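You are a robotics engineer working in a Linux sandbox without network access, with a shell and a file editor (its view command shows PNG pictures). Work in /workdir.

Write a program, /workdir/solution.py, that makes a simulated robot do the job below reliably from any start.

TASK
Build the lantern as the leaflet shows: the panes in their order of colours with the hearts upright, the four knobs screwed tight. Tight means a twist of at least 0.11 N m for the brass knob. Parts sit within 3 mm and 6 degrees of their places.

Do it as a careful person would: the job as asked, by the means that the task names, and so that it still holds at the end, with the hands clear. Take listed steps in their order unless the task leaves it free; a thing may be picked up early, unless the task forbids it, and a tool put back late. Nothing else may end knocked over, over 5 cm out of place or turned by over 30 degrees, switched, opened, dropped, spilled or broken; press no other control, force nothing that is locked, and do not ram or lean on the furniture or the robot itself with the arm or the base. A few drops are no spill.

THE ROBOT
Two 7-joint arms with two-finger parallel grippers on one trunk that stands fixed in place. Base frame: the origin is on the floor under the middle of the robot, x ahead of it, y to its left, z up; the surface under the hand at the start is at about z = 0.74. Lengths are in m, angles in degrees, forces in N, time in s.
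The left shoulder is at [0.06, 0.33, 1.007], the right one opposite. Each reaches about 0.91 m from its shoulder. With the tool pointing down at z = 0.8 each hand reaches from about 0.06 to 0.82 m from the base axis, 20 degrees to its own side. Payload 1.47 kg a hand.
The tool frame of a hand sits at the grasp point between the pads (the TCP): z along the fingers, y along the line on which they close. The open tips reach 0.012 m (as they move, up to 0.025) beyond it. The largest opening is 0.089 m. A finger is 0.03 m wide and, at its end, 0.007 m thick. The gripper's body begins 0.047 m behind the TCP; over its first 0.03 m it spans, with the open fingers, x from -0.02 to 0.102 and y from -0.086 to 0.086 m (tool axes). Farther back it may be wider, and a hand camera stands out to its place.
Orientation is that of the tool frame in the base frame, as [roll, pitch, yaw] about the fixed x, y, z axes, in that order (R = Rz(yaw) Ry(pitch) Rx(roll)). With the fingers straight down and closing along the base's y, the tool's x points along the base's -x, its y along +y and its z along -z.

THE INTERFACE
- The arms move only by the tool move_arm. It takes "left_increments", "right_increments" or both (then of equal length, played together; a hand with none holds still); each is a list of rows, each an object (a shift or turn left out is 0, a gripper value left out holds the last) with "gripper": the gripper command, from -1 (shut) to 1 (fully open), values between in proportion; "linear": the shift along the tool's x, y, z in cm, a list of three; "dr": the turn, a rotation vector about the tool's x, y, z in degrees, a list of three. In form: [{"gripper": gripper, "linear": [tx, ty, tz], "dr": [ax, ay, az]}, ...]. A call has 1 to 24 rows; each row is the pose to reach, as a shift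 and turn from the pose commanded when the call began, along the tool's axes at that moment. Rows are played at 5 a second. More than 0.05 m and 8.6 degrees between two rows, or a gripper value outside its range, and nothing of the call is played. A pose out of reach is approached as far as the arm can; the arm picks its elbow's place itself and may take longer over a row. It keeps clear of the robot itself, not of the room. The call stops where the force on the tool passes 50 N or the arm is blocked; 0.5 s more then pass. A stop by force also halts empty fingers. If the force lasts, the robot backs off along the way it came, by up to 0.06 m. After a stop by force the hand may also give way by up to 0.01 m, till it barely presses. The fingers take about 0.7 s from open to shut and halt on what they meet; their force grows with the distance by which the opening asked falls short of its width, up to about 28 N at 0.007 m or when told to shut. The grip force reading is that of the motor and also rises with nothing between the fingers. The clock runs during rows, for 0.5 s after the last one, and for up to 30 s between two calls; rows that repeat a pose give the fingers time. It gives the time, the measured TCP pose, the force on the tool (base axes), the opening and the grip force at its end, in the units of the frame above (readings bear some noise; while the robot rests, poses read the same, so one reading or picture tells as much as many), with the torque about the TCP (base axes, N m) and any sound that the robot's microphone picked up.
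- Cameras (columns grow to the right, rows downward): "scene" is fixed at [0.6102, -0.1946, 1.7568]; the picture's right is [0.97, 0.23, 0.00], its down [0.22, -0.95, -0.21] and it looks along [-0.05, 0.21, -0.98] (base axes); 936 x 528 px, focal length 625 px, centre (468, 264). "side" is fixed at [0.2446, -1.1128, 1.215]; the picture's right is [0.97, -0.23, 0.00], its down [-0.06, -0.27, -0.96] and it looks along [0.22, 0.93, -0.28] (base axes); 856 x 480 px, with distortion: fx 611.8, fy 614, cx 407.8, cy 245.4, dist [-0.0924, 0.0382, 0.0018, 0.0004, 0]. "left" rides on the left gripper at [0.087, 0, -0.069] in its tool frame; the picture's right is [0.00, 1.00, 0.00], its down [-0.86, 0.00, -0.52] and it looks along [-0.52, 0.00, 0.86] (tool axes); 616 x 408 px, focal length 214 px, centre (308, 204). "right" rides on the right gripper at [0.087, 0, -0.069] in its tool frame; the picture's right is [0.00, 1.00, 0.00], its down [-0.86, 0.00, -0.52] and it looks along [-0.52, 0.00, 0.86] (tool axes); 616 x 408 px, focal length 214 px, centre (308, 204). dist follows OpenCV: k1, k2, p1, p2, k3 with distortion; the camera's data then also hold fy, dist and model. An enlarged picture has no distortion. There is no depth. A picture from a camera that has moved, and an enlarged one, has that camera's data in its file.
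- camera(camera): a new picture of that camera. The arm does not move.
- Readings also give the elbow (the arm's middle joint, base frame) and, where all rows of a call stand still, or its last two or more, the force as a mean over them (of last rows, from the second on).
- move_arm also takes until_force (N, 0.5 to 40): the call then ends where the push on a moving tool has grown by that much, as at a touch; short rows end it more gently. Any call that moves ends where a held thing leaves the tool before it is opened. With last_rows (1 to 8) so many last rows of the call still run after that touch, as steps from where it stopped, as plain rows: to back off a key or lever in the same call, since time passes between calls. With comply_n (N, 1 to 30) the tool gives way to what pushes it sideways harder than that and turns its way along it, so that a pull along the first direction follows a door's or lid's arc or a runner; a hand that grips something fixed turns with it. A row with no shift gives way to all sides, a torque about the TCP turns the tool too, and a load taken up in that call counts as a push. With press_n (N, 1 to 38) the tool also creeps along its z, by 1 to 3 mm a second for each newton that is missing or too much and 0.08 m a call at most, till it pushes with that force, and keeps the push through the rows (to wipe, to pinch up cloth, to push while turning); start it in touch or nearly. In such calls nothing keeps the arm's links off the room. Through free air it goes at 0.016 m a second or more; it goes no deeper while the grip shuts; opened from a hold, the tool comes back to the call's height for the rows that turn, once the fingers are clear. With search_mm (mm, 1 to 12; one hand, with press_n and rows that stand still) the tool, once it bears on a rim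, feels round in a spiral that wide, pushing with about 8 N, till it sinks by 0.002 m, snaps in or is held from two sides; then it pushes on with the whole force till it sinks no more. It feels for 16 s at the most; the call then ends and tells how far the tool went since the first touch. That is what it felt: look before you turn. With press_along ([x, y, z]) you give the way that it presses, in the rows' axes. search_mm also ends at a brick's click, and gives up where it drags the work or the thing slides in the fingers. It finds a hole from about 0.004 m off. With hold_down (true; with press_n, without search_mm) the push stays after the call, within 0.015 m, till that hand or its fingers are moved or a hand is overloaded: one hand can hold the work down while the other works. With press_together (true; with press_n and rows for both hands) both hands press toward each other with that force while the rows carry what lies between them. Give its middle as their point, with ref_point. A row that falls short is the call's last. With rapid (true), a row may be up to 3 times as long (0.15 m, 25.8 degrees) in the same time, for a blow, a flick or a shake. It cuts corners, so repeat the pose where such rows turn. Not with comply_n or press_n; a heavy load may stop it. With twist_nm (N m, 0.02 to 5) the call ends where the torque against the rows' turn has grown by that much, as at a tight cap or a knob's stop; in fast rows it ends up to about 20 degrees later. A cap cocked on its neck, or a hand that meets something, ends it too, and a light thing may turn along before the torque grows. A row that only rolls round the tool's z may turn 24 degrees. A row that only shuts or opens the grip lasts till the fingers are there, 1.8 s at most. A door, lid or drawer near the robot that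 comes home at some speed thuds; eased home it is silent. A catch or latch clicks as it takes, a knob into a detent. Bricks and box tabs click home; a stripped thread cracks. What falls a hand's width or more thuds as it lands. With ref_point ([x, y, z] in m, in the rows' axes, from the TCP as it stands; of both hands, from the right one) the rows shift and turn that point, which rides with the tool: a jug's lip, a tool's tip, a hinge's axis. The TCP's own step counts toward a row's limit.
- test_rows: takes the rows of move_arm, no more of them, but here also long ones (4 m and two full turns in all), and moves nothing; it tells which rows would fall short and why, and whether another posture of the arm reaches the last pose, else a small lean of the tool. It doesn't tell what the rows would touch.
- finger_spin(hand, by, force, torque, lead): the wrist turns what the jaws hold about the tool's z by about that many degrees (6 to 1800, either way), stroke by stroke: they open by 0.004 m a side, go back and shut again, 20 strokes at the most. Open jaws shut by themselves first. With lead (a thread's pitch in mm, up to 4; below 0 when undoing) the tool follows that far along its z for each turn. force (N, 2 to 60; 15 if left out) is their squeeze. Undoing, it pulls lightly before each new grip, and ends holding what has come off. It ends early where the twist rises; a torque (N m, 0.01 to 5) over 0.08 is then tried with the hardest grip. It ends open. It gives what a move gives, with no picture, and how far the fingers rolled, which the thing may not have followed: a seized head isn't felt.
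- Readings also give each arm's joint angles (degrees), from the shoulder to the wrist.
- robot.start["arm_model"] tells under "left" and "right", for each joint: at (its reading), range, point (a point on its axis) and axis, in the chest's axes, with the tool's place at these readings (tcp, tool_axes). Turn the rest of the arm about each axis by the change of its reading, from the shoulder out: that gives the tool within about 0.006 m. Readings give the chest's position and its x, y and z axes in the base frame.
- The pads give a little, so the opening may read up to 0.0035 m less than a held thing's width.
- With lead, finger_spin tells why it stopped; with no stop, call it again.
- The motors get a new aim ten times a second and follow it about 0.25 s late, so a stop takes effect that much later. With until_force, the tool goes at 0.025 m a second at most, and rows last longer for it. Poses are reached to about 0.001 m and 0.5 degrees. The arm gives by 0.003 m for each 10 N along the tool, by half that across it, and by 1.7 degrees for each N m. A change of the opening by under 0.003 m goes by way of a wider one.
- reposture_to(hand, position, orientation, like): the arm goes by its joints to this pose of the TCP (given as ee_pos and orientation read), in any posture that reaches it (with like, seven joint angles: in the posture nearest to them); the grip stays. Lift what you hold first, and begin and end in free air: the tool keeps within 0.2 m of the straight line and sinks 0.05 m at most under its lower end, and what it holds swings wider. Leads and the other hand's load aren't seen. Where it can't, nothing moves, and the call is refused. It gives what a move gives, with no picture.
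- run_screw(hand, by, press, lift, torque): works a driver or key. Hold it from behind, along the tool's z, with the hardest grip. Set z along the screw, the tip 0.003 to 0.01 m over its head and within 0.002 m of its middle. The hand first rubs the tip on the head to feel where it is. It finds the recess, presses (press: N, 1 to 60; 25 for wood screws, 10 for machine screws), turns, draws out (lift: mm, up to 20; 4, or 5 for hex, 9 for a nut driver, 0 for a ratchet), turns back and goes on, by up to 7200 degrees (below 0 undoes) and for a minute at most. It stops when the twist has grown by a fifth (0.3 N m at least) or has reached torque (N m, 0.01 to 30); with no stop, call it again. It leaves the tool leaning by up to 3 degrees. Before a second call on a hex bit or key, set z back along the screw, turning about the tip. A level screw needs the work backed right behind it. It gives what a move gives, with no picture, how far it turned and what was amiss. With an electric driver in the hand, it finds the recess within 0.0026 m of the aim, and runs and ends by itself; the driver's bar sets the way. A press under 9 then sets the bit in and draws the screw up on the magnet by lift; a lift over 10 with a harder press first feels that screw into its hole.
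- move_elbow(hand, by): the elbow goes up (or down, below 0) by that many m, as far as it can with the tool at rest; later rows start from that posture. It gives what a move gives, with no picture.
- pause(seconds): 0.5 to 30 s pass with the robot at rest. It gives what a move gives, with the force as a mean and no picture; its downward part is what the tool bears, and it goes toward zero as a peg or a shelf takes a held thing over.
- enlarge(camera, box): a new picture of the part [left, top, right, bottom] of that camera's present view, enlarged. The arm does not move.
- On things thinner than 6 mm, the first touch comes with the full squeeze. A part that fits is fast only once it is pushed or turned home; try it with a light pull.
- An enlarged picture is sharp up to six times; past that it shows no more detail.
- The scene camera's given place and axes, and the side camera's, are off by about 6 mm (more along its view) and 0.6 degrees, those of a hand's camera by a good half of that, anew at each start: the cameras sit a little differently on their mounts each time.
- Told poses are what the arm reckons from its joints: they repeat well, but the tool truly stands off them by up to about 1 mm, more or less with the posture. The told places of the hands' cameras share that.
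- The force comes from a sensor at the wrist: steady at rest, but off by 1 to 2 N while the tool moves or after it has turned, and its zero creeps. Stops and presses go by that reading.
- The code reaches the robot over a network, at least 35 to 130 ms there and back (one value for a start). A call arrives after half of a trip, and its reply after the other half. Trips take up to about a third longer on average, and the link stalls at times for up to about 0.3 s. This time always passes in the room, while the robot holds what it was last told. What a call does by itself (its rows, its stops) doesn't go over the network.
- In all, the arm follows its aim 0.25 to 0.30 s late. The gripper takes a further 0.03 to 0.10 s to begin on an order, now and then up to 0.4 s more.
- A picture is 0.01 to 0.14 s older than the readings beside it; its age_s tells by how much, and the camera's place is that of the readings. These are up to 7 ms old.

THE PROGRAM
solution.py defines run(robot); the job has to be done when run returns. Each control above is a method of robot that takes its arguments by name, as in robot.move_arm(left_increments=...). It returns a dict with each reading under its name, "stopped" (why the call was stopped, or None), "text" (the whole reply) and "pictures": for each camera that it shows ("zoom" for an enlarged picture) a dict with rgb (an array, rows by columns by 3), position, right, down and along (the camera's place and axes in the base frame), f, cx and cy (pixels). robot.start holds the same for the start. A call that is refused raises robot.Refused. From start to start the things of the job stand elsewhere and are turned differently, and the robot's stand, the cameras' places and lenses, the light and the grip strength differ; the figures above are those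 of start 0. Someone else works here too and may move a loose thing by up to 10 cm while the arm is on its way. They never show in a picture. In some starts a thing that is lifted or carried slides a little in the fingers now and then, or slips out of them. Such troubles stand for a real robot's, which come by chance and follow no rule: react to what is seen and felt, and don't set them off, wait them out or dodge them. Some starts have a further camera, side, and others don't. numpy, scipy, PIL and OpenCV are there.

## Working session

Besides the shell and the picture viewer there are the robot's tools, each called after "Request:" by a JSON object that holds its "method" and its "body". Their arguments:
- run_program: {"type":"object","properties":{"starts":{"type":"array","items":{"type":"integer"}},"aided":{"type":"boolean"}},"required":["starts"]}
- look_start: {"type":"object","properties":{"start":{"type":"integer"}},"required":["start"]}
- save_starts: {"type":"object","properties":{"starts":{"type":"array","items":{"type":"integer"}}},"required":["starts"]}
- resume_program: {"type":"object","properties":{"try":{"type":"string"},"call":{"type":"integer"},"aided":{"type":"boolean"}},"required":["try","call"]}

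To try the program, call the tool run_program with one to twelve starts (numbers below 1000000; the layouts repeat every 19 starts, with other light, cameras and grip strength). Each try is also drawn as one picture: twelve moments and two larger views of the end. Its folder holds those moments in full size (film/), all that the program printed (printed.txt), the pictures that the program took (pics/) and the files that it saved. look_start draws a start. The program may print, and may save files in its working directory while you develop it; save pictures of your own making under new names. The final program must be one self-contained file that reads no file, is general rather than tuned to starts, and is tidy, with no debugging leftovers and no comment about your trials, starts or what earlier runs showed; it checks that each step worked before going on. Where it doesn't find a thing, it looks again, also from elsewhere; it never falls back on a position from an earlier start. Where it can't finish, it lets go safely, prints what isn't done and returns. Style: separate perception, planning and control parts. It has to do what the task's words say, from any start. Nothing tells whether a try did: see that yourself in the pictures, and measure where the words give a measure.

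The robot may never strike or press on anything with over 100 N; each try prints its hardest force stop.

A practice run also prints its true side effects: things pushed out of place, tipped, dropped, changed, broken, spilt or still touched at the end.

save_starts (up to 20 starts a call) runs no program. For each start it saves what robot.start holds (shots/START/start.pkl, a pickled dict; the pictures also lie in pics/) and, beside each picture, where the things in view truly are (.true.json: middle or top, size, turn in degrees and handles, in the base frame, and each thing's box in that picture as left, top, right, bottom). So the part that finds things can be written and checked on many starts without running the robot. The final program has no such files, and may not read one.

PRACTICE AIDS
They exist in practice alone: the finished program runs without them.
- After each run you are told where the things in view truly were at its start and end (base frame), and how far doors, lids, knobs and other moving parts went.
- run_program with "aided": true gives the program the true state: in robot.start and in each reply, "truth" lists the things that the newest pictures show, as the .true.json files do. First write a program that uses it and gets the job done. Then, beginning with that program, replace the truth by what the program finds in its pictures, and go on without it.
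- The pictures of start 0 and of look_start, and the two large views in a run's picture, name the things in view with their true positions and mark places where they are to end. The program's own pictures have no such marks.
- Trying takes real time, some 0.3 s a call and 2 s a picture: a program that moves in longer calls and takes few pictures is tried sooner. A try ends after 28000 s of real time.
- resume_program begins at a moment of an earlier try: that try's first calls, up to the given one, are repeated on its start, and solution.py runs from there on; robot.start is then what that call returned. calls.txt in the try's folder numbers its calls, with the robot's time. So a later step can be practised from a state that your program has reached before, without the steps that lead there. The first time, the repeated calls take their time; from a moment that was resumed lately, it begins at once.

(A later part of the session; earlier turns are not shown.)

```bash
        raise Lost("the fingers have lost the knob")
    return idle


def screw_tight(hand, opening):
    """Turn the held knob down in long strokes, then in small steps till several readings together show it tight."""
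    idle, seated = [], False
    for _ in range(14):
        idle += take_new_hold(hand, opening)
        if not seated and not hand.roll_by(hand.roll + MOST_ROLL, twist_nm=SEATING_TWIST):
            seated = hand.twist - np.mean(idle) > 0.7 * SEATING_TWIST
            continue
        twists, seated = [], True
        while seated and hand.roll > TIGHTENING_STEP - MOST_ROLL:
            hand.play([hand.aim @ rigid(turn=(0, 0, TIGHTENING_STEP))] * 2)
            twists.append(hand.twist - np.mean(idle))
            if len(twists) >= 4 and np.mean(twists[-3:]) > AIMED_TWIST or len(twists) >= 16 and np.mean(twists[-8:]) > LEAST_TWIST:
                return twists
            seated = len(twists) < 4 or np.mean(twists[-4:]) > 0.4 * SEATING_TWIST
    raise Trouble("the knob turns without getting tight")
E
cat > /tmp/e.py <<'E'
import sys; sys.path.insert(0,'/workdir')
from rep import rep
rep('60',
'''leaflet_steps()
''','''leaflet_steps()
        self.tight = set()
''',
('        worker.park()\n        view = worker.scene.view()\n        sighting','        bench.table = table_outline'),'''        overviews = worker.overviews()
        view = next(overviews)
        sighting = find_base_roughly(view, table_places(table_outline(view), 5 * MM), 5 * MM, 15 * MM)
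        elsewhere = (find_base_roughly(other, level_grid(*WORK_AREA, 6 * MM), 6 * MM, 5 * MM) for other in overviews)
        found = sighting or next(filter(None, elsewhere), None)
        if not found:
            raise Trouble("the base was not found")
        bench.base = Thing(BASE, upright(*found.pose[:2, 3], TABLE_Z, wrap(yaw_of(found.pose), 90)))
        for side in reversed(SIDES):
            self.calibrate_hand(side)
        if sighting and apart(sighting.pose, bench.base.pose) < 40 * MM:
            change, _ = calibrate([view], [sighting], SceneCamera.MOUNT_SPREADS, bench.base, 0.3 * MM)
            worker.scene.mount, view = worker.scene.mount @ change, view.remounted(change)
''',
('    def survey(self):','    def bring_base_near'),'''    def survey(self, sought):
        """Find everything anew. A part of the sought shape is looked for in any pose, from elsewhere too if need be."""
        bench, overviews = self.bench, self.worker.overviews()
        view = next(overviews)
        bench.lantern = find_lantern(view, bench.lantern, table_places(bench.table, 5 * MM))
        self.take_stock(view)
        if sought and self.missing(sought):
            any(self.seek(sought, overview) for overview in itertools.chain([view], overviews))

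    def seek(self, shape, view):
        """Complete the stock of one shape with parts that may have fallen. Returns whether it is complete."""
        bench, count = self.bench, self.missing(shape)
        found = [thing for thing in bench.loose if thing.shape is shape]
        bench.loose = [thing for thing in bench.loose if thing.shape is not shape]
        ruled_out = [thing for thing in [*bench.built.values(), *bench.phantoms] if thing.shape is shape]

        def new(things):
            return [thing for thing in things if all(np.linalg.norm(thing.middle - other.middle) > 15 * MM
                                                     for other in ruled_out)]

        plain = [thing for thing in new(found) if thing.support > 0.85]
        if len(plain) < count:
            others = [*bench.built.values(), *plain]
            found += find_tumbled(view, shape, table_places(bench.table, 4 * MM), 4 * MM, TABLE_Z + 10 * MM, others, 24)
            for roof in (part for part in others if part.shape is ROOF):
                found += find_tumbled(view, shape, places_near(roof.pose, BASE_HALF, 4 * MM), 4 * MM,
                                      roof.pose[2, 3] + ROOF_THICKNESS, others, 6)
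        found = distinct(plain + sorted(new(found), key=lambda thing: -thing.support), LIKELY, 20 * MM)[:count]
        bench.loose += [thing if thing in plain else Thing(shape, thing.pose) for thing in found]
        return len(found) == count

''',
'''worker.put_aside(thing, ["left" if thing.shape is LIGHT else "right"], thing.middle, [slide.swept])''','''worker.put_aside(thing, "left" if thing.shape is LIGHT else "right", [slide.swept])''',
'bench.base, [bench.base.pose], 0.1','bench.base, like_poses(BASE, bench.base.pose), 0.1',
('    def fetch(self, slot):',None),'''    def fetch(self, slot):
        """Pick up a part for the slot. Returns the transfer, or None if the part turns out to be in its place.

        A part that has fallen, or that no hand can bring from where it is, is first moved to a handier place.
        """
        worker, bench, place = self.worker, self.bench, self.bench.place_of(slot)
        small = slot.shape in (KNOB, LIGHT)
        side = max(SIDES, key=lambda side: min(reach_margin(side, tool_down(place[:3, 3] + (0, 0, 0.06), 0)), 5 * MM)
                   + MM * (side == ("left" if slot.shape in (POST, LIGHT) else "right")))

        def plan(thing):
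            if thing.stands or not (small or slot.shape is POST):
                return plan_transfer(bench, thing, like_poses(slot.shape, place), slot.entry + SIGHTING_GAP,
                                     worker.readiness, (0,) if small else LEANS, None if small else bench.base.middle)
            return None

        for _ in range(4):
            parts = [thing for thing in bench.loose if thing.shape is slot.shape]
            if not parts:
                raise Lost(f"no {slot.shape.name} is in sight")
            for thing in parts:
                if not thing.support:
                    looking = worker.side_for(thing)
                    worker.locate(thing, looking, azimuth(looking, thing.middle) + HANDEDNESS[looking] * 100, WIDEST)
                if thing.stands and np.linalg.norm((thing.pose - self.expected(slot).pose)[:3, 3]) < 2.5 * MM:
                    bench.loose.remove(thing)
                    return None
            parts = [thing for thing in parts if not thing.stands] or parts
            rated = [(transfer.cost, thing) for thing, transfer in zip(parts, map(plan, parts)) if transfer]
            if rated:
                return worker.take(min(rated, key=lambda option: option[0])[1], plan)
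            worker.put_aside(parts[0], side)
        raise Trouble(f"no hand can bring the {slot.name} to its place")

    def expected(self, slot):
        """The slot's part as it should be by now: a knob stands higher till it is tight."""
        loose = slot.shape is KNOB and slot.name not in self.tight
        return Thing(slot.shape, raised(self.bench.place_of(slot), KNOB_TRAVEL * loose))

    def sight(self, slot, in_base):
        """Hold the load over its place and see both in one picture. Returns the view, the lantern and the load."""
        worker, bench = self.worker, self.bench
        goal = bench.base.pose @ in_base
        over = at_height(goal, max(goal[2, 3] + slot.entry + SIGHTING_GAP, TABLE_Z + ROD_TOP + 10 * MM))
        if slot.shape in PANES.values():
            over = moved(over, 14 * MM * over[:3, 1] * np.sign(over[:3, 1] @ (SHOULDERS[worker.side] - over[:3, 3])))
        tool = within_reach(worker.side, worker.tool_for(over))
        worker.travel(worker.beside(tool) if slot.shape is ROOF or worker.load.grasp.drop else tool, rest=3)
        view, held = worker.look_at_load(bench.lantern)
        if held.pose[2, 3] < over[2, 3] - 6 * MM:
            worker.expect_free(worker.hand.go(raised(worker.hand.aim, over[2, 3] - held.pose[2, 3]), step=GENTLE, rest=3))
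            view, held = worker.look_at_load(bench.lantern)
        return view, worker.track_lantern(view, [held]), held

    def put_in(self, slot, transfer):
        """Fit the held part into its slot."""
        worker, bench, place = self.worker, self.bench, transfer.place
        if slot.shape is KNOB:
            place = tool_down(place[:3, 3], azimuth(worker.side, place[:3, 3]) + MOST_ROLL)
        in_base = inverse(bench.base.pose) @ place @ inverse(transfer.grasp.pose)
        for _ in range(3):
            view, lantern, held = self.sight(slot, in_base)
            goal = lantern[0].pose @ in_base
            try:
                if slot.shape is KNOB:
                    return self.start_knob(slot, goal)
                if slot.shape in PANES.values():
                    return slide_in(worker, goal, *find_grooves(view, lantern, goal, [held]))
                return thread_on(worker, slot, goal)
            except Trouble as trouble:
                if not worker.load:
                    raise
                print(f"Trying again: {trouble}.")
        raise Trouble(f"the {slot.name} doesn't fit as it is held")

    def start_knob(self, slot, goal):
        """Once its thread may have caught, the knob counts as a part of the lantern and is never lifted."""
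        worker = self.worker
        set_on_rod(worker, slot, goal)
        load, worker.load = worker.load, None
        self.bench.built[slot.name] = self.expected(slot)
        if not thread_catches(worker.hand):
            del self.bench.built[slot.name]
            worker.load = load
            worker.check_load()
            raise Trouble("the knob's thread hasn't caught")

    def install(self, slot):
        if slot.name not in self.bench.built:
            transfer = self.fetch(slot)
            try:
                if transfer:
                    self.put_in(slot, transfer)
            except Slipped:
                if apart(self.worker.hand.pose, self.bench.place_of(slot)) > 40 * MM:
                    raise
            self.bench.built[slot.name] = self.expected(slot)
            self.worker.let_go()
        self.inspect(slot)

    def inspect(self, slot):
        """See that the part sits in its place, looking from up to three sides."""
        worker, bench = self.worker, self.bench

        def sits():
            view = worker.camera.view(bench.lantern, 8 * MM)
            try:
                lantern = worker.track_lantern(view)
            except Lost:
                return False
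            part = lantern[1 + list(bench.built).index(slot.name)]
            return sits_in_place(view, part, [thing for thing in lantern if thing is not part] + worker.helping_hand)

        if worker.side and sits():
            return
        side = worker.side_for(bench.base)
        for pose in worker.viewpoints(side, bench.built[slot.name], yaw_of(worker.hands[side].aim)):
            worker.travel(pose, side, 50 * MM)
            if sits():
                return
        del bench.built[slot.name]
        self.tight.discard(slot.name)
        raise Lost(f"the {slot.name} doesn't sit in its place")

    def square_posts(self):
        """A pane on its way in can turn a post on its rod: look from above, and push such posts square."""
        worker, bench = self.worker, self.bench
        side = worker.side_for(bench.base)
        for _ in range(6):
            outward = azimuth(side, bench.base.middle)
            yaw = outward + math.copysign(120, worker.hands[side].roll)
            yaw -= wrap(yaw - yaw_of(bench.base.pose), 90)
            over = tool_down((*(bench.base.middle - 60 * MM * toward(yaw))[:2], bench.skyline + 30 * MM), yaw)
            worker.travel(within_reach(side, over), side, 5 * MM, rest=3)
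            view, lantern = worker.look_at_lantern()
            turns = [(abs(post_turn(view, post, [part for part in lantern if part is not post])), post)
                     for post in lantern if post.shape is POST]
            turn, post = max(turns, key=lambda option: option[0])
            if turn < 3.7:
                return
            push_square(worker, post)
        if turn > 6:
            raise Trouble("a post stays turned on its rod")

    def tighten(self, slot):
        """Screw a knob tight with the hand on its side, while the other hand keeps the lantern from turning."""
        worker, bench = self.worker, self.bench
        if slot.name not in bench.built:
            self.install(slot)
        side, helper = SIDES if slot.pose[1, 3] > 0 else reversed(SIDES)
        if worker.helper != helper:
            knobs = [self.expected(other) for other in self.steps
                     if other.shape is KNOB and other.pose[1, 3] * slot.pose[1, 3] > 0]
            worker.steady(helper, plan_steadying(bench, helper, knobs))
        grasp = grasps_of(KNOB, (0,))[0]

        def hold():
            position = apply(bench.place_of(slot), grasp.pose[:3, 3]) + (0, 0, MM)
            return tool_down(position, azimuth(side, position) + MOST_ROLL - 8)

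        worker.travel(within_reach(side, raised(hold(), 42 * MM)), side, grasp.opening)
        self.inspect(slot)
        worker.travel(within_reach(side, raised(hold(), 42 * MM)), side, grasp.opening, rest=0)
        worker.close_on(hold(), grasp)
        screw_tight(worker.hand, grasp.opening)
        self.tight.add(slot.name)
        bench.built[slot.name] = self.expected(slot)
        worker.let_go()
        self.inspect(slot)

    # The whole

    def persist(self, step, *slots, tries=8):
        """Do a step. After a trouble, free the hand, look around if something is amiss, and do the step again."""
        bench, lost = self.bench, False
        for attempt in range(tries):
            try:
                if attempt:
                    self.worker.free_hand()
                    if (lost or attempt > 1) and bench.table is not None:
                        self.survey(slots[0].shape if slots else None)
                    if slots and slots[0].shape in PANES.values():
                        self.square_posts()
                    lost = False
                step(*slots)
                bench.phantoms = []
                return
            except Trouble as trouble:
                print(f"Trouble: {trouble}.")
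                lost = lost or isinstance(trouble, Lost)
                if attempt == tries - 1:
                    raise

    def prepare(self):
        for side, hand in self.worker.hands.items():
            hand.swing_to(parking_pose(side))
        self.persist(self.get_ready)
        self.persist(self.bring_base_near)

    def build(self):
        self.prepare()
        for slot in self.steps:
            if slot.name not in self.bench.built:
                if slot.shape is ROOF:
                    self.persist(self.square_posts, tries=3)
                self.persist(self.install, slot)
        for slot in sorted((slot for slot in self.steps if slot.shape is KNOB), key=lambda slot: slot.pose[1, 3] < 0):
            self.persist(self.tighten, slot)

    def finish(self):
        """Let go safely, take the hands away and tell what isn't done."""
        worker = self.worker
        for action in (worker.free_hand, worker.free_hand, worker.park, worker.park):
            try:
                action()
            except Trouble as trouble:
                print(f"Trouble: {trouble}.")
        undone = [f"the {slot.name} is not in place" for slot in self.steps if slot.name not in self.bench.built]
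        undone += [f"the {name} is not tight" for name, part in self.bench.built.items()
                   if part.shape is KNOB and name not in self.tight]
        print(f"Not done: {', '.join(undone)}." if undone else "The lantern is built and its four knobs are tight.")


def run(robot):
    job = Job(robot)
    try:
        job.build()
    except Exception as error:
        print(f"Giving up: {error!r}")
    job.finish()
''')
E
python3 /tmp/e.py; cat dev/plansim.py; ./build.sh
```

```text
exec(open('/workdir/dev/common.py').read())
LF=pickle.load(open('dev/tables.pkl','rb'))
class FH:
    roll=0
def full_bench(s):
    b=truth_bench(s); b.leaflet=Thing(LEAFLET,LF[s]); P=pickle.load(open(f'shots/{s}/start.pkl','rb'))['pictures']['scene']
    b.table=table_outline(View(P,told_pose(P))); return b
def fake(s):
    w=Worker.__new__(Worker); w.bench=b=full_bench(s); w.hands={k:FH() for k in SIDES}; w.side='left'; w.load=None
    j=Job.__new__(Job); j.worker=w; j.bench=b; j.steps=leaflet_steps(); j.out=[]
    def take(thing,plan):
        t=plan(thing); w.side=t.side; b.loose.remove(thing); w.sh=thing.shape
        j.out.append('%s%s%.0f%s'%(thing.shape.name[0],t.side[0].upper(),t.cost,'/%.0f'%(180-tilt_of(t.pick)) if tilt_of(t.pick)<178 else '')); return t
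    def set_down(pose):
        t=Thing(w.sh,pose,1.); b.loose.append(t); j.out.append('>'); return t
    w.take=take; w.set_down=set_down; return j
if __name__=='__main__':
  for s in range(19):
    j=fake(s); b=j.bench; w=j.worker; t0=time.time(); p0=b.base.pose
    try:
        for _ in range(4):
            sl=plan_base_slide(b)
            if not sl.in_the_way: break
            th=sl.in_the_way[0]; w.put_aside(th,['left' if th.shape is LIGHT else 'right'],th.middle,[sl.swept])
        tr=plan_transfer(b,b.base,[b.base.pose],.1,w.readiness)
        j.out.append('slide%s %s %.0f'%((sl.goal-p0)[:2,3]*1000,tr and tr.side,yaw_of(sl.goal)-yaw_of(p0))); b.base=Thing(BASE,sl.goal)
        for st in j.steps:
            j.fetch(st); b.built[st.name]=Thing(st.shape,b.place_of(st))
    except Trouble as e: j.out.append('FAIL '+str(e))
    print(s,' '.join(j.out),'%.0fs'%(time.time()-t0))
```

```bash
cd /workdir && ls && ls dev src runs && wc -l src/* && cat build.sh
```

```text
build.sh
dev
mkresume.py
mont.py
pics
rep.py
runs
shots
solution.py
src
start0
v
dev:
a1.py
a2.py
alib.py
common.py
e1.py
e2.py
e3.py
e4.py
geo.py
geo2.py
geo3.py
inhand.py
lib0.py
log.py
plansim.py
resume.py
tables.pkl
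tight.py
x1.py

runs:
002_start1
003_start0
004_start0
005_start0
006_start11
006_start13
006_start18
006_start24
006_start3
006_start31
006_start35
006_start8
007_start10
007_start13
007_start17
008_start17
009_start13
010_start13
010_start17
010_start3
011_start3
012_start100
012_start101
012_start102
012_start106
012_start107
012_start108
012_start110
012_start111
012_start112
012_start113
012_start96
012_start97
013_start106
014_start106

src:
00_head.py
10_models.py
20_perception.py
25_finding.py
27_cameras.py
30_arm.py
35_planning.py
40_control.py
50_skills.py
55_fitting.py
60_job.py
   116 src/00_head.py
   225 src/10_models.py
   375 src/20_perception.py
   265 src/25_finding.py
    64 src/27_cameras.py
    58 src/30_arm.py
   318 src/35_planning.py
   164 src/40_control.py
   315 src/50_skills.py
   146 src/55_fitting.py
   379 src/60_job.py
  2425 total
#!/bin/bash
cd /workdir
python3 - "$@" <<'P'
import sys,glob
parts=[open(f).read().strip('\n') for f in sorted(glob.glob('src/*.py'))+sys.argv[1:]]
open('solution.py','w').write('\n\n\n'.join(parts)+'\n')
P
python3 -m py_compile solution.py; rm -rf __pycache__
```

```bash
cd /workdir && cat src/00_head.py src/10_models.py src/20_perception.py
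```

```text
"""Build the lantern as its leaflet shows.

The steps: posts on the rods, tea light into the ring, the panes (blue, green, yellow, red), the roof frame, the
four knobs. The file has these parts: geometry, models of the parts, perception, planning, control and the job.
Lengths are in metres and angles in degrees; a pose is a 4 x 4 matrix in the robot's base frame.
"""
import itertools
import math
from collections import namedtuple
from functools import cached_property

import cv2
import numpy as np
from scipy.optimize import least_squares
from scipy.spatial.transform import Rotation

MM = 0.001
TABLE_Z = 0.74
SIDES = ("left", "right")


class Trouble(Exception):
    """A step has not worked."""


# ======================================================================================================================
# Geometry
# ======================================================================================================================

def wrap(angle, period=360.0):
    return (angle + period / 2) % period - period / 2


def unit(vectors):
    return vectors / np.maximum(np.linalg.norm(vectors, axis=-1, keepdims=True), 1e-12)


def rigid(shift=(0, 0, 0), turn=(0, 0, 0)):
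    """The pose with that position and that rotation vector."""
    pose = np.eye(4)
    pose[:3, :3] = cv2.Rodrigues(np.radians(np.asarray(turn, float)))[0]
    pose[:3, 3] = shift
    return pose


def upright(x, y, z, yaw=0.0):
    return rigid((x, y, z), (0, 0, yaw))


def tool_down(position, yaw):
    """A tool pose with the fingers straight down and the camera's side toward yaw."""
    return upright(*position, yaw) @ np.diag([1.0, -1.0, -1.0, 1.0])


def inverse(pose):
    return np.linalg.inv(pose)


def apply(pose, points):
    return np.asarray(points, float) @ pose[:3, :3].T + pose[:3, 3]


def moved(pose, shift=(0, 0, 0), turn=(0, 0, 0), about=None):
    """The pose turned about a point (its own origin if none is given) and shifted, along the outer frame's axes."""
    about = pose[:3, 3] if about is None else np.asarray(about, float)
    return rigid(about + shift, turn) @ rigid(-about) @ pose


def raised(pose, by):
    return moved(pose, (0, 0, by))


def at_height(pose, z):
    return raised(pose, z - pose[2, 3])


def turn_of(pose):
    return Rotation.from_matrix(pose[:3, :3]).as_rotvec(degrees=True)


def bearing(vector):
    return math.degrees(math.atan2(vector[1], vector[0]))


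def toward(yaw):
    return np.array([math.cos(math.radians(yaw)), math.sin(math.radians(yaw)), 0.0])


def lean_of(pose):
    """The level rotation vector by which the pose's z axis is off the vertical (upward or downward)."""
    axis = pose[:3, 2] * (1 if pose[2, 2] >= 0 else -1)
    hinge = np.array([-axis[1], axis[0], 0.0])
    return unit(hinge) * math.degrees(math.atan2(np.linalg.norm(hinge), axis[2]))


def tilt_of(pose):
    return math.degrees(math.acos(np.clip(pose[2, 2], -1, 1)))


def yaw_of(pose):
    return bearing(moved(pose, turn=-lean_of(pose))[:3, 0])


def apart(first, second):
    """The level distance between two poses."""
    return float(np.linalg.norm(first[:2, 3] - second[:2, 3]))


def hull_of(points):
    return cv2.convexHull(np.asarray(points, np.float32).reshape(-1, 2))[:, 0]


def depth_inside(outline, points):
    """How far the points lie inside a convex outline."""
    sides, offsets = unit(np.roll(outline, -1, 0) - outline), np.asarray(points)[..., None, :2] - outline
    return (sides[:, 0] * offsets[..., 1] - sides[:, 1] * offsets[..., 0]).min(-1)
# ======================================================================================================================
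# Models of the parts and of the gripper
# ======================================================================================================================

BASE_HALF, BASE_FLOOR, RING_RADIUS, RING_TOP = 61 * MM, 18 * MM, 24 * MM, 23.5 * MM
ROD_OFFSET, ROD_TOP = 45 * MM, 133 * MM
POST_WIDTH, POST_HEIGHT = 20 * MM, 100 * MM
PANE_WIDTH, PANE_THICKNESS, PANE_HEIGHT = 77 * MM, 5 * MM, 99 * MM
ROOF_WINDOW, ROOF_THICKNESS = 30 * MM, 8 * MM
KNOB_WIDTH, KNOB_HEIGHT = 22 * MM, 26 * MM
LIGHT_WIDTH = 37.5 * MM
LEAFLET_SLOPE = 59
PEG_OFFSET = 30 * MM
PAD_GIVE = 3 * MM


def rectangle(half_x, half_y):
    return [(half_x, half_y), (-half_x, half_y), (-half_x, -half_y), (half_x, -half_y)]


def circle(centre, radius, corners):
    angles = np.arange(corners) * 2 * math.pi / corners
    return np.asarray(centre) + radius * np.column_stack([np.cos(angles), np.sin(angles)])


def box_corners(low, high):
    return np.array(list(itertools.product(*zip(low, high))), float)


class Shape:
    """What a thing looks like, in its own frame with z up from its foot. The builders take millimetres.

    edges: straight edges and chords of rims; rounds: convex turned pieces, whose outline depends on the view;
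    blocks: boxes that make up its square pieces; core: points inside it that show its colour, the tint.
    """

    def __init__(self, name, tint, symmetry, foot=0.0):
        self.name, self.tint, self.symmetry, self.foot = name, tint, symmetry, foot * MM
        self.edges, self.rounds, self.blocks, self.core = [], [], [], np.zeros((0, 3))

    def rim(self, corners, *heights):
        for z in heights:
            points = [np.array([x, y, z]) * MM for x, y in corners]
            self.edges += zip(points, points[1:] + points[:1])
        return self

    def prism(self, corners, low, high):
        self.edges += [(np.array([x, y, low]) * MM, np.array([x, y, high]) * MM) for x, y in corners]
        return self.rim(corners, low, high)

    def block(self, low, high):
        self.blocks.append((np.array(low) * MM, np.array(high) * MM))
        return self

    def frame(self, outer, inner, low, high):
        for near, far in ((-outer, -inner), (inner, outer)):
            self.block((near, -outer, low), (far, outer, high)).block((-outer, near, low), (outer, far, high))
        return self

    def turned(self, profile, centre=(0, 0), tinted=True):
        rings = [np.column_stack([circle(centre, radius, 48), np.full(48, z)]) for radius, z in profile]
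        self.rounds.append((np.vstack(rings) * MM, tinted))
        return self

    def filled(self, places, heights):
        self.core = np.vstack([self.core, np.array([(x, y, z) for x, y in places for z in heights]) * MM])
        return self

    @cached_property
    def bulk(self):
        """Boxes that hold all of it."""
        return self.blocks + [(points.min(0), points.max(0)) for points, _ in self.rounds]

    @cached_property
    def corners(self):
        lows, highs = zip(*self.bulk)
        return box_corners(np.min(lows, 0), np.max(highs, 0))


def base_shape():
    shape = Shape("base", "wood", 90).prism(rectangle(61, 61), 3, 21).rim(rectangle(56, 56), 21)
    shape.block((-61, -61, 2), (61, 61, 18)).frame(61, 56, 2, 21)
    shape.rim(circle((0, 0), 24, 48), 23.5).rim(circle((0, 0), 20, 48), 23.5)
    for rod in rectangle(45, 45):
        shape.turned([(2.2, 18), (2.2, 125), (2.4, 131.8), (1.6, 133)], rod, tinted=False)
    return shape.filled([*circle((0, 0), 8, 12), *circle((0, 0), 36, 12), *circle((0, 0), 53, 12)], [18])


def post_shape():
    """The grooves face +x and +y."""
    section = [(10, 10), (3, 10), (3, 6), (-3, 6), (-3, 10), (-10, 10), (-10, -10), (10, -10), (10, -3), (6, -3),
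               (6, 3), (10, 3)]
    shape = Shape("post", "wood", 360, foot=12).prism(section, 0, 100).rim(circle((0, 0), 3, 16), 0, 100)
    for low, high in (((-10, -10), (6, 6)), ((-10, -10), (10, -3)), ((-10, -10), (-3, 10)), ((3, 3), (10, 10))):
        shape.block((*low, 0), (*high, 100))
    return shape.filled(rectangle(6.5, 6.5), range(20, 101, 20))


def notches_shape():
    """Only the mouths of a post's grooves in its top, which tell how it is turned."""
    shape = post_shape()
    shape.edges = [(np.array([*first, 100]) * MM, np.array([*second, 100]) * MM)
                   for notch in ([(3, 10), (3, 6), (-3, 6), (-3, 10)], [(10, 3), (6, 3), (6, -3), (10, -3)])
                   for first, second in zip(notch, notch[1:])]
    return shape


def plain_shape(like, half_x, half_y, height):
    """A post or a pane as a mere box, which looks the same however it has fallen."""
    shape = Shape(like.name, like.tint, 180).prism(rectangle(half_x, half_y), 0, height)
    shape.block((-half_x, -half_y, 0), (half_x, half_y, height))
    return shape.filled([(-0.7 * half_x, 0), (0.7 * half_x, 0)], np.linspace(8, height - 8, 6))


def full_stand_shape():
    """The four posts on their stand."""
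    shape = Shape("posts", "wood", 90)
    for x, y in rectangle(30, 30):
        shape.prism([(x + dx, y + dy) for dx, dy in rectangle(10, 10)], 12, 112)
        shape.block((x - 10, y - 10, 12), (x + 10, y + 10, 112)).filled([(x, y)], [40, 75, 110])
    return shape


def stand_shape():
    shape = Shape("post stand", None, 90).block((-50, -50, 0), (50, 50, 12))
    for x, y in rectangle(30, 30):
        shape.block((x - 3, y - 3, 12), (x + 3, y + 3, 34))
    return shape


def pane_shape(colour):
    shape = Shape(f"{colour} pane", colour, 180, foot=10).prism(rectangle(38.5, 2.5), 0, 99)
    return shape.block((-38.5, -2.5, 0), (38.5, 2.5, 99)).filled([(x, 0) for x in range(-33, 34, 6)], [85, 92, 98])


def roof_shape():
    shape = Shape("roof frame", "wood", 90, foot=20).frame(61, 30, 0, 8)
    shape.prism(rectangle(61, 61), 0, 8).prism(rectangle(30, 30), 0, 8)
    for hole in rectangle(45, 45):
        shape.rim(circle(hole, 3.25, 12), 8)
    return shape.filled([*circle((0, 0), 50, 12), *rectangle(55, 55), *rectangle(36, 36)], [8])


def knob_shape():
    shape = Shape("knob", "brass", 0).turned([(9, 0), (9, 9)]).turned([(9, 9), (11, 11), (11, 20), (8, 24.3), (4, 26)])
    return shape.filled(circle((0, 0), 7, 8), [12, 20])


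def light_shape():
    shape = Shape("tea light", "white", 0).turned([(19, 0), (19, 18), (18, 19.5)], tinted=False)
    shape.turned([(3, 20), (4.5, 26), (1, 38)], tinted=False)
    return shape.filled(circle((0, 0), 14, 16), [19])


def leaflet_shape():
    """The sheet with its ruled panels; x runs up the sheet from the middle of its lower edge."""
    shape = Shape("leaflet", "white", 360, foot=5).block((-2, -211, -60), (298, 211, 0))
    for low, high, right, left in ((-2, 298, -211, 211), (5, 266.5, -201.5, 201.5), (92, 179.5, -201.5, 201.5),
                                   (92, 266.5, -101, 101), (5, 92, -51.5, 101), (9, 78, -161, -92)):
        shape.rim([(low, right), (high, right), (high, left), (low, left)], 0)
    return shape.filled(list(itertools.product((20, 110, 195), (-190, -80, -10, 90, 190))), [0])


BASE, POST, ROOF, KNOB, LIGHT = base_shape(), post_shape(), roof_shape(), knob_shape(), light_shape()
NOTCHES, FULL_STAND, LEAFLET = notches_shape(), full_stand_shape(), leaflet_shape()
PANES = {colour: pane_shape(colour) for colour in ("blue", "green", "yellow", "red")}
PLAIN = {POST: plain_shape(POST, 10, 10, 100), **{pane: plain_shape(pane, 38.5, 2.5, 99) for pane in PANES.values()}}
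STAND = stand_shape()
RACK = Shape("pane rack", None, 180).block((-30, -85, 0), (30, 85, 28))
REST = Shape("roof rest", None, 90).block((-50, -50, 0), (50, 50, 20))


def tip_reach(opening):
    """How far the fingertips stand beyond the TCP: the fingers swing on links 55 mm long."""
    return math.sqrt(0.055 ** 2 - (opening / 2 - 0.009) ** 2) - 0.030


def gripper_shape(opening):
    """The gripper in the tool frame: fingers, their links, the body, the wrist and the box on its back."""
    shape = Shape("gripper", None, 360)
    tip, inner = tip_reach(opening) / MM, opening / 2 / MM
    for half_x, near, far, low, high in ((15, inner, inner + 7, tip - 11, tip), (16, inner, inner + 15, tip - 40, tip - 10),
                                         (16, inner, inner + 22, tip - 55, tip - 36), (9, inner, inner + 52, -85, tip - 46)):
        shape.block((-half_x, near, low), (half_x, far, high)).block((-half_x, -far, low), (half_x, -near, high))
    shape.block((-28, -53, -80), (28, 53, -46)).block((-34, -53, -115), (34, 53, -80))
    shape.block((-39, -53, -170), (39, 53, -115)).block((-50, -53, -290), (50, 53, -170))
    return shape.block((-62, -18, -128), (-30, 18, -84))


HAND_CAMERA = Shape("hand camera", None, 360).block((70, -17, -110), (115, 17, -66)).block((30, -8, -135), (75, 8, -95))


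class Thing:
    """A shape at a pose, with how well the pictures bear that out (0 to 1)."""

    def __init__(self, shape, pose, support=0.0):
        self.shape, self.pose, self.support = shape, pose, support

    @property
    def corners(self):
        return apply(self.pose, self.shape.corners)

    @property
    def middle(self):
        return self.corners.mean(0)

    @property
    def stands(self):
        return tilt_of(self.pose) < (4 if self.shape is ROOF else 8)

    def carried(self, motion):
        return Thing(self.shape, motion @ self.pose, self.support)

    def flipped(self):
        """A post, a pane or the roof frame end over end, filling the same space."""
        axis = unit(np.array([1.0, self.shape is POST, 0]))
        return Thing(self.shape, self.pose @ rigid((0, 0, self.shape.corners[-1, 2]), 180 * axis), self.support)


def hand_at(tool, opening):
    return [Thing(gripper_shape(opening), tool), Thing(HAND_CAMERA, tool)]


def lowest_of(things):
    return min(apply(thing.pose, box_corners(*box))[:, 2].min() for thing in things for box in thing.shape.bulk)
# ======================================================================================================================
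# Perception: fitting the models' edges to pictures
# ======================================================================================================================

DIRECTIONS = 8


def ramp(values, zero, one):
    return np.clip((values - zero) / (one - zero), 0, 1)


# How much a pixel looks like each material, from its log ratios red/green and green/blue (both zero for the table)
# and its brightness (about one for the table).
TINTS = {
    "wood": lambda rg, gb, lit: (np.maximum(ramp(rg, 0.1, 0.21), ramp(rg - gb, 0.04, 0.11) * ramp(rg, 0.02, 0.08))
                                 * ramp(rg - gb, 0.5, 0.3) * ramp(gb, 0.7, 0.5) * ramp(lit, 0.72, 0.52)),
    "brass": lambda rg, gb, lit: ramp(gb, 0.4, 0.7) * ramp(rg, 0.05, 0.16),
    "yellow": lambda rg, gb, lit: ramp(gb - rg, 0.2, 0.4) * ramp(rg, -0.08, -0.01) * ramp(rg, 0.36, 0.24),
    "red": lambda rg, gb, lit: ramp(rg - gb, 0.2, 0.4) * ramp(rg, 0.1, 0.25),
    "green": lambda rg, gb, lit: ramp(rg, -0.04, -0.15) * ramp(gb - 0.4 * rg, -0.06, 0.03),
    "blue": lambda rg, gb, lit: ramp(rg, -0.03, -0.12) * ramp(gb, -0.15, -0.3),
    "white": lambda rg, gb, lit: ramp(gb, 0.0, -0.04) * ramp(gb, -0.25, -0.17) * ramp(abs(rg), 0.15, 0.09) * ramp(lit, 0.4, 0.6),
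    "table": lambda rg, gb, lit: ramp(abs(gb - 0.03), 0.15, 0.1) * ramp(abs(rg), 0.11, 0.07) * ramp(lit, 0.25, 0.4),
}


def told_pose(picture):
    pose = rigid(picture["position"])
< truncated lines 370-428 >
... = np.float32(np.percentile(colour[::4, ::4, 1], 90)), []
            for red, green, blue in map(cv2.split, np.array_split(colour, 16)):
                ratios = np.log(red / green), np.log(green / blue), green / bright
                strips.append(np.array([255 * rule(*ratios) for rule in TINTS.values()], np.uint8))
            return dict(zip(TINTS, np.concatenate(strips, axis=1)))
        return self.cached("tints", make)[name]

    def tint_at(self, name, pixels):
        return self.read(self.tint(name), pixels) / 255

    def toned(self, curve):
        image = cv2.LUT(self.rgb, curve(np.arange(256, dtype=np.float32)))
        return cv2.GaussianBlur(image, (0, 0), 0.8, image)

    @property
    def soft(self):
        return self.cached("soft", lambda: self.toned(lambda level: np.sqrt(level + 5)))

    @property
    def light(self):
        """The picture in linear light, where a blurred edge stays in its true place."""
        return self.cached("light", lambda: self.toned(lambda level: (level / 16) ** 2.2))

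    @property
    def edges(self):
        """Thinned edge strength (0 to 255), the edge normals' angle, and the least slope that counts as an edge."""
        def make():
            slope, angle = steepest(self.soft)
            floor = max(0.1, 2.5 * float(np.median(slope[::3, ::3])))
            strength = 255 * ramp(slope, 0.7 * floor, 2.5 * floor) * crests(slope, angle)
            return strength.astype(np.uint8), (np.degrees(angle) % 180 + 0.5).astype(np.uint8), floor
        return self.cached("edges", make)

    def edge_layers(self, slack):
        """For each direction, how strong an edge of that direction lies within about slack pixels."""
        if self.cache.get("slack") != slack:
            strength, angle, _ = self.edges
            layers = self.cached("layers", lambda: np.zeros((*angle.shape, DIRECTIONS), np.uint8))
            for index in range(DIRECTIONS):
                share = ramp(np.abs(wrap(np.arange(256) - index * 180 / DIRECTIONS, 180)), 24, 15)
                aligned = cv2.multiply(strength, cv2.LUT(angle, (255 * share).astype(np.uint8)), scale=1 / 255)
                layers[..., index] = spread(aligned, slack)
            self.cache["slack"] = slack
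        return self.cache["layers"]


def steepest(image):
    """The slope of a colour image and the angle in which it is steepest."""
    even = odd = 0
    for channel in range(3):
        across, down = (cv2.Sobel(image[..., channel], -1, *order, scale=1 / 8) for order in ((1, 0), (0, 1)))
        even += across ** 2 - down ** 2
        odd += 2 * across * down
    return np.sqrt(np.hypot(even, odd)), np.arctan2(odd, even) / 2


def crests(slope, angle):
    rows, columns = np.indices(slope.shape, dtype=np.float32, sparse=True)
    ahead, behind = (cv2.remap(slope, columns + way * np.cos(angle), rows + way * np.sin(angle), cv2.INTER_LINEAR)
                     for way in (1, -1))
    return (slope >= ahead) & (slope >= behind)


def spread(image, slack):
    wide = cv2.dilate(image, cv2.getStructuringElement(cv2.MORPH_ELLIPSE, (2 * slack + 1,) * 2))
    return cv2.GaussianBlur(wide, (0, 0), 0.5 * slack)


def level_grid(centre, half, step, z=0.0):
    xs, ys = (np.arange(-math.ceil(extent / step), math.ceil(extent / step) + 1) * step for extent in half)
    return np.stack(np.meshgrid(centre[0] + xs, centre[1] + ys, [z], indexing="ij"), -1).reshape(-1, 3)


def behind_boxes(points, eye, boxes, margin):
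    """Which points the boxes, grown by the margin, hide from the eye."""
    rays = eye - points
    rays[np.abs(rays) < 1e-9] = 1e-9
    hidden = np.zeros(len(points), bool)
    for low, high in boxes:
        first, second = (low - margin - points) / rays, (high + margin - points) / rays
        enter, leave = np.minimum(first, second).max(1), np.maximum(first, second).min(1)
        hidden |= (leave > np.maximum(enter, 0)) & (enter < 1)
    return hidden


def hidden_by(view, points, things):
    hidden = np.zeros(len(points), bool)
    for thing in things:
        into = inverse(thing.pose)
        hidden |= behind_boxes(apply(into, points), apply(into, view.eye), thing.shape.bulk, 0.4 * MM)
    return hidden


class Outline:
    """Points along those edges of a thing that a view shows, in the thing's frame, with their normals in the picture."""

    def __init__(self, view, thing, others=(), spacing=4.0):
        shape, eye = thing.shape, apply(inverse(thing.pose), view.eye)
        project = lambda points: view.project(apply(thing.pose, points))
        pieces = [(np.array(shape.edges).reshape(-1, 2, 3), True, math.inf)]
        hulls = []
        for points, tinted in shape.rounds:
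            pixels = project(points).astype(np.float32)
            order = cv2.convexHull(pixels, returnPoints=False)[:, 0]
            distance = np.linalg.norm(points.mean(0) - eye)
            pieces.append((np.stack([points[order], points[np.roll(order, -1)]], 1), tinted, distance))
            hulls.append((pixels[order], distance))
        ends = np.vstack([piece[0] for piece in pieces])
        tinted, distance = (np.concatenate([np.full(len(piece[0]), piece[k]) for piece in pieces]) for k in (1, 2))

        drawn = project(ends[:, 1]) - project(ends[:, 0])
        lengths = np.linalg.norm(drawn, axis=1) / spacing
        counts = np.clip(np.rint(lengths), 1, 80).astype(int)
        edge = np.repeat(np.arange(len(ends)), counts)
        share = (np.arange(len(edge)) - (np.cumsum(counts) - counts)[edge] + 0.5) / counts[edge]
        points = ends[edge, 0] + share[:, None] * (ends[edge, 1] - ends[edge, 0])
        weights, pixels = np.minimum(lengths / counts, 1.5)[edge], project(points)

        seen = ~behind_boxes(points, eye, shape.blocks, -0.05 * MM)
        for hull, hull_distance in hulls:
            sides, offsets = np.roll(hull, -1, 0) - hull, pixels[:, None] - hull
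            inside = (sides[:, 0] * offsets[..., 1] - sides[:, 1] * offsets[..., 0] > 0).all(1)
            seen &= ~(inside & (distance[edge] > hull_distance))
        whole = weights[seen].sum()
        seen &= view.shows(pixels)
        blockers = [other for other in [*others, *view.screens] if other is not thing]
        seen[seen] = ~hidden_by(view, apply(thing.pose, points[seen]), blockers)

        self.points, self.pixels, self.weights, self.tinted = points[seen], pixels[seen], weights[seen], tinted[edge][seen]
        self.normals = unit(drawn[edge][seen])[:, ::-1] * (1, -1)
        self.share_seen = self.weights.sum() / max(whole, 1e-9)


def trace(view, outline, tint, reach):
    """Look across each outline point for an edge: its offset in pixels and how far it is to be trusted (0 to 1)."""
    if not len(outline.points):
        return np.zeros(0), np.zeros(0)
    steps = np.arange(-math.ceil(reach) - 3, math.ceil(reach) + 3.1, 0.5)
    lines = outline.pixels[:, None] + outline.normals[:, None] * steps[:, None]
    along = outline.normals[:, None, ::-1] * (1, -1)

    def sample(image):
        return sum(cv2.remap(image, (lines + shift * along).astype(np.float32), None, cv2.INTER_CUBIC,
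                             borderMode=cv2.BORDER_REPLICATE) / 3 for shift in (-1.5, 0, 1.5))

    slope, rise = (np.linalg.norm(np.roll(colour, -1, 1) - np.roll(colour, 1, 1), axis=2)
                   for colour in (sample(view.soft), sample(view.light)))
    before, after, own = np.roll(rise, 1, 1), np.roll(rise, -1, 1), sample(view.tint(tint)) / 255
    inner, outer = np.roll(own, 5, 1), np.roll(own, -5, 1)
    gate = ramp(np.maximum(inner, outer), -0.2, 0.6) * (0.7 + 0.3 * np.minimum(np.abs(inner - outer), 1))
    gate[~outline.tinted] = 0.8
    floor = view.edges[2]
    trust = (rise >= before) * (rise > after) * ramp(slope, 0.6 * floor, 1.8 * floor) * gate
    trust *= (0.6 + 0.4 * slope / (slope + 0.7)) * (np.abs(steps) <= reach)
    best = (np.arange(len(lines)), (trust * np.exp(-(steps / reach) ** 2)).argmax(1))
    bend = np.minimum(before[best] - 2 * rise[best] + after[best], -1e-6)
    return steps[best[1]] + np.clip(0.25 * (before[best] - after[best]) / bend, -0.3, 0.3), trust[best]


def adjust(stage, spreads, others=(), reach=3 * MM):
    """Find the values for which the things lie on the edges in their views.

    stage(values) gives the views and the things; spreads are the values' likely sizes, zero for a fixed one.
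    """
    spreads = np.asarray(spreads, float)
    free = np.flatnonzero(spreads)
    basis, state = np.diag(spreads)[free], np.zeros(len(free))
    for shrink in (1, 0.7, 0.45, 0.3, 0.15, 0):
        views, things = stage(state @ basis)
        marks = []
        for (v, view), (t, thing) in itertools.product(enumerate(views), enumerate(things)):
            pixel = view.pixel_size(thing.middle)
            width = min(max(shrink * reach / pixel, 0.5 * MM / pixel, 2.0), 40)
            outline = Outline(view, thing, [*things, *others])
            offsets, trust = trace(view, outline, thing.shape.tint, width)
            noise = 3 * math.hypot(0.3, 0.1 * MM / pixel)
            marks.append((v, t, outline, offsets, trust ** 2 * outline.weights / noise ** 2, np.full(len(trust), width / 3)))

        def misses(at):
            views, things = stage(at @ basis)
            return np.concatenate([
                ((views[v].project(apply(things[t].pose, line.points)) - line.pixels) * line.normals).sum(1) - offsets
                for v, t, line, offsets, _, _ in marks])

        miss = misses(state)
        slopes = np.column_stack([(misses(state + 0.01 * axis) - miss) / 0.01 for axis in np.eye(len(free))])
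        weights, scale = (np.concatenate([mark[k] for mark in marks]) for k in (4, 5))
        change = np.zeros(len(free))
        for softness in (3, 2, 1, 1, 1):
            weighted = slopes.T * weights / (1 + ((miss + slopes @ change) / (softness * scale)) ** 2) ** 2
            change = -np.linalg.solve(weighted @ slopes + np.eye(len(free)), weighted @ miss + state)
        state = state + change
    return state @ basis


def support(view, thing, others=()):
    """How well the view bears the thing out, by its edges and its colour: 0 to 1."""
    outline = Outline(view, thing, others)
    core = apply(thing.pose, thing.shape.core)
    blockers = [other for other in [*others, *view.screens] if other is not thing]
    core = view.project(core[~hidden_by(view, core, blockers)])
    core = core[view.shows(core)]
    if outline.weights.sum() < 4:
        return 0.0
    _, trust = trace(view, outline, thing.shape.tint, max(1.5, 0.5 * MM / view.pixel_size(thing.middle)))
    colour = view.tint_at(thing.shape.tint, core).mean() if len(core) else 0.5
    edges = np.average(ramp(trust, 0.1, 0.55), weights=outline.weights)
    return float(edges * ramp(colour, 0.05, 0.5) * ramp(outline.share_seen, 0.05, 0.3))


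def fit(views, things, spreads, others=(), frame=None, reach=3 * MM):
    """Move the things as one onto their edges. The spreads are shifts and turns along the frame's axes."""
    frame = upright(*things[0].pose[:3, 3]) if frame is None else frame
    back = inverse(frame)

    def stage(values):
        motion = frame @ rigid(values[:3], values[3:]) @ back
        return views, [thing.carried(motion) for thing in things]

    fitted = stage(adjust(stage, spreads, others, reach))[1]
    for thing in fitted:
        thing.support = max(support(view, thing, [*fitted, *others]) for view in views)
    return fitted


def resting(shape, height=0.5 * MM, tilt=0.0):
    """Spreads for a thing that stands or lies on something level."""
    return 10 * MM, 10 * MM, height, tilt, tilt, 10 if shape.symmetry else 0


def standing(shape, yaws=None):
    """The poses over the origin in which the thing stands upright where it is kept."""
    if yaws is None:
        radius = np.linalg.norm(shape.corners[0, :2])
        yaws = np.arange(0, shape.symmetry or 1, 15 if radius < 0.02 else 5)
    return [upright(0, 0, TABLE_Z + shape.foot, yaw) for yaw in yaws]


def search(view, shape, stances, places, step, others=(), keep=4, spreads=None):
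    """Try each stance at each place, a grid of that step. Returns the best few things, fitted, the best first."""
    core, hits = shape.core[::max(1, len(shape.core) // 12)], []
    middle = np.mean([apply(stance, core).mean(0) for stance in stances], axis=0)
    places = places[view.shows(view.project(places + middle))]
    places = places[~hidden_by(view, places + middle, others)]
    if not len(places):
        return []
    pixel = view.pixel_size(places.mean(0) + middle)
    slack = int(np.clip(round(0.8 * step / pixel), 1, 16))
    layers, gate = view.edge_layers(slack), spread(view.tint(shape.tint), slack + 2)
    cells = np.unique(np.floor(places / (0.12 * pixel * view.focal)), axis=0, return_inverse=True)[1].ravel()
    spacing = max(4.0, np.linalg.norm(np.ptp(shape.corners, axis=0)) / pixel / 25)
    for stance in stances:
        colour = view.tint_at(shape.tint, view.project(places[:, None] + apply(stance, core))).mean(1)
        for cell in np.unique(cells[colour > 0.3]):
            chosen = (cells == cell) & (colour > 0.3)
            outline = Outline(view, Thing(shape, moved(stance, places[chosen].mean(0))), others, spacing)
            if outline.share_seen < 0.2:
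                continue
            pixels = view.project(places[chosen][:, None] + apply(stance, outline.points))
            index = np.clip(np.rint(pixels).astype(np.int32), 0, view.size - 1)
            angles = np.arctan2(outline.normals[:, 1], outline.normals[:, 0])
            found = layers[index[..., 1], index[..., 0], np.rint(angles * DIRECTIONS / math.pi).astype(int) % DIRECTIONS]
            found = found * np.where(outline.tinted, 0.3 + 0.7 / 255 * gate[index[..., 1], index[..., 0]], 1)
            scores = found @ outline.weights / outline.weights.sum() * ramp(colour[chosen], 0, 0.7)
            hits += [(scores[k], moved(stance, places[chosen][k])) for k in np.argsort(-scores)[:4 * keep]]

    picked = []
    for _, pose in sorted(hits, key=lambda hit: -hit[0])[:1500]:
        if len(picked) < keep and not any(alike(shape, pose, other, 2.5 * step) for other in picked):
            picked.append(pose)
    spreads = resting(shape) if spreads is None else spreads
    things = [fit([view], [Thing(shape, pose)], spreads, others, reach=1.3 * step)[0] for pose in picked]
    return sorted(things, key=lambda thing: -thing.support)


def alike(shape, first, second, distance):
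    if apart(first, second) > distance:
        return False
    change = first[:3, :3].T @ second[:3, :3]
    return change[2, 2] > 0.9 and (not shape.symmetry or abs(wrap(bearing(change[:, 0]), shape.symmetry)) < 25)


def distinct(things, least_support, gap):
    """The well supported things that keep that gap from better ones."""
    kept = []
    for thing in things:
        if thing.support >= least_support and all(np.linalg.norm(thing.middle - k.middle) > gap for k in kept):
            kept.append(thing)
    return kept
```

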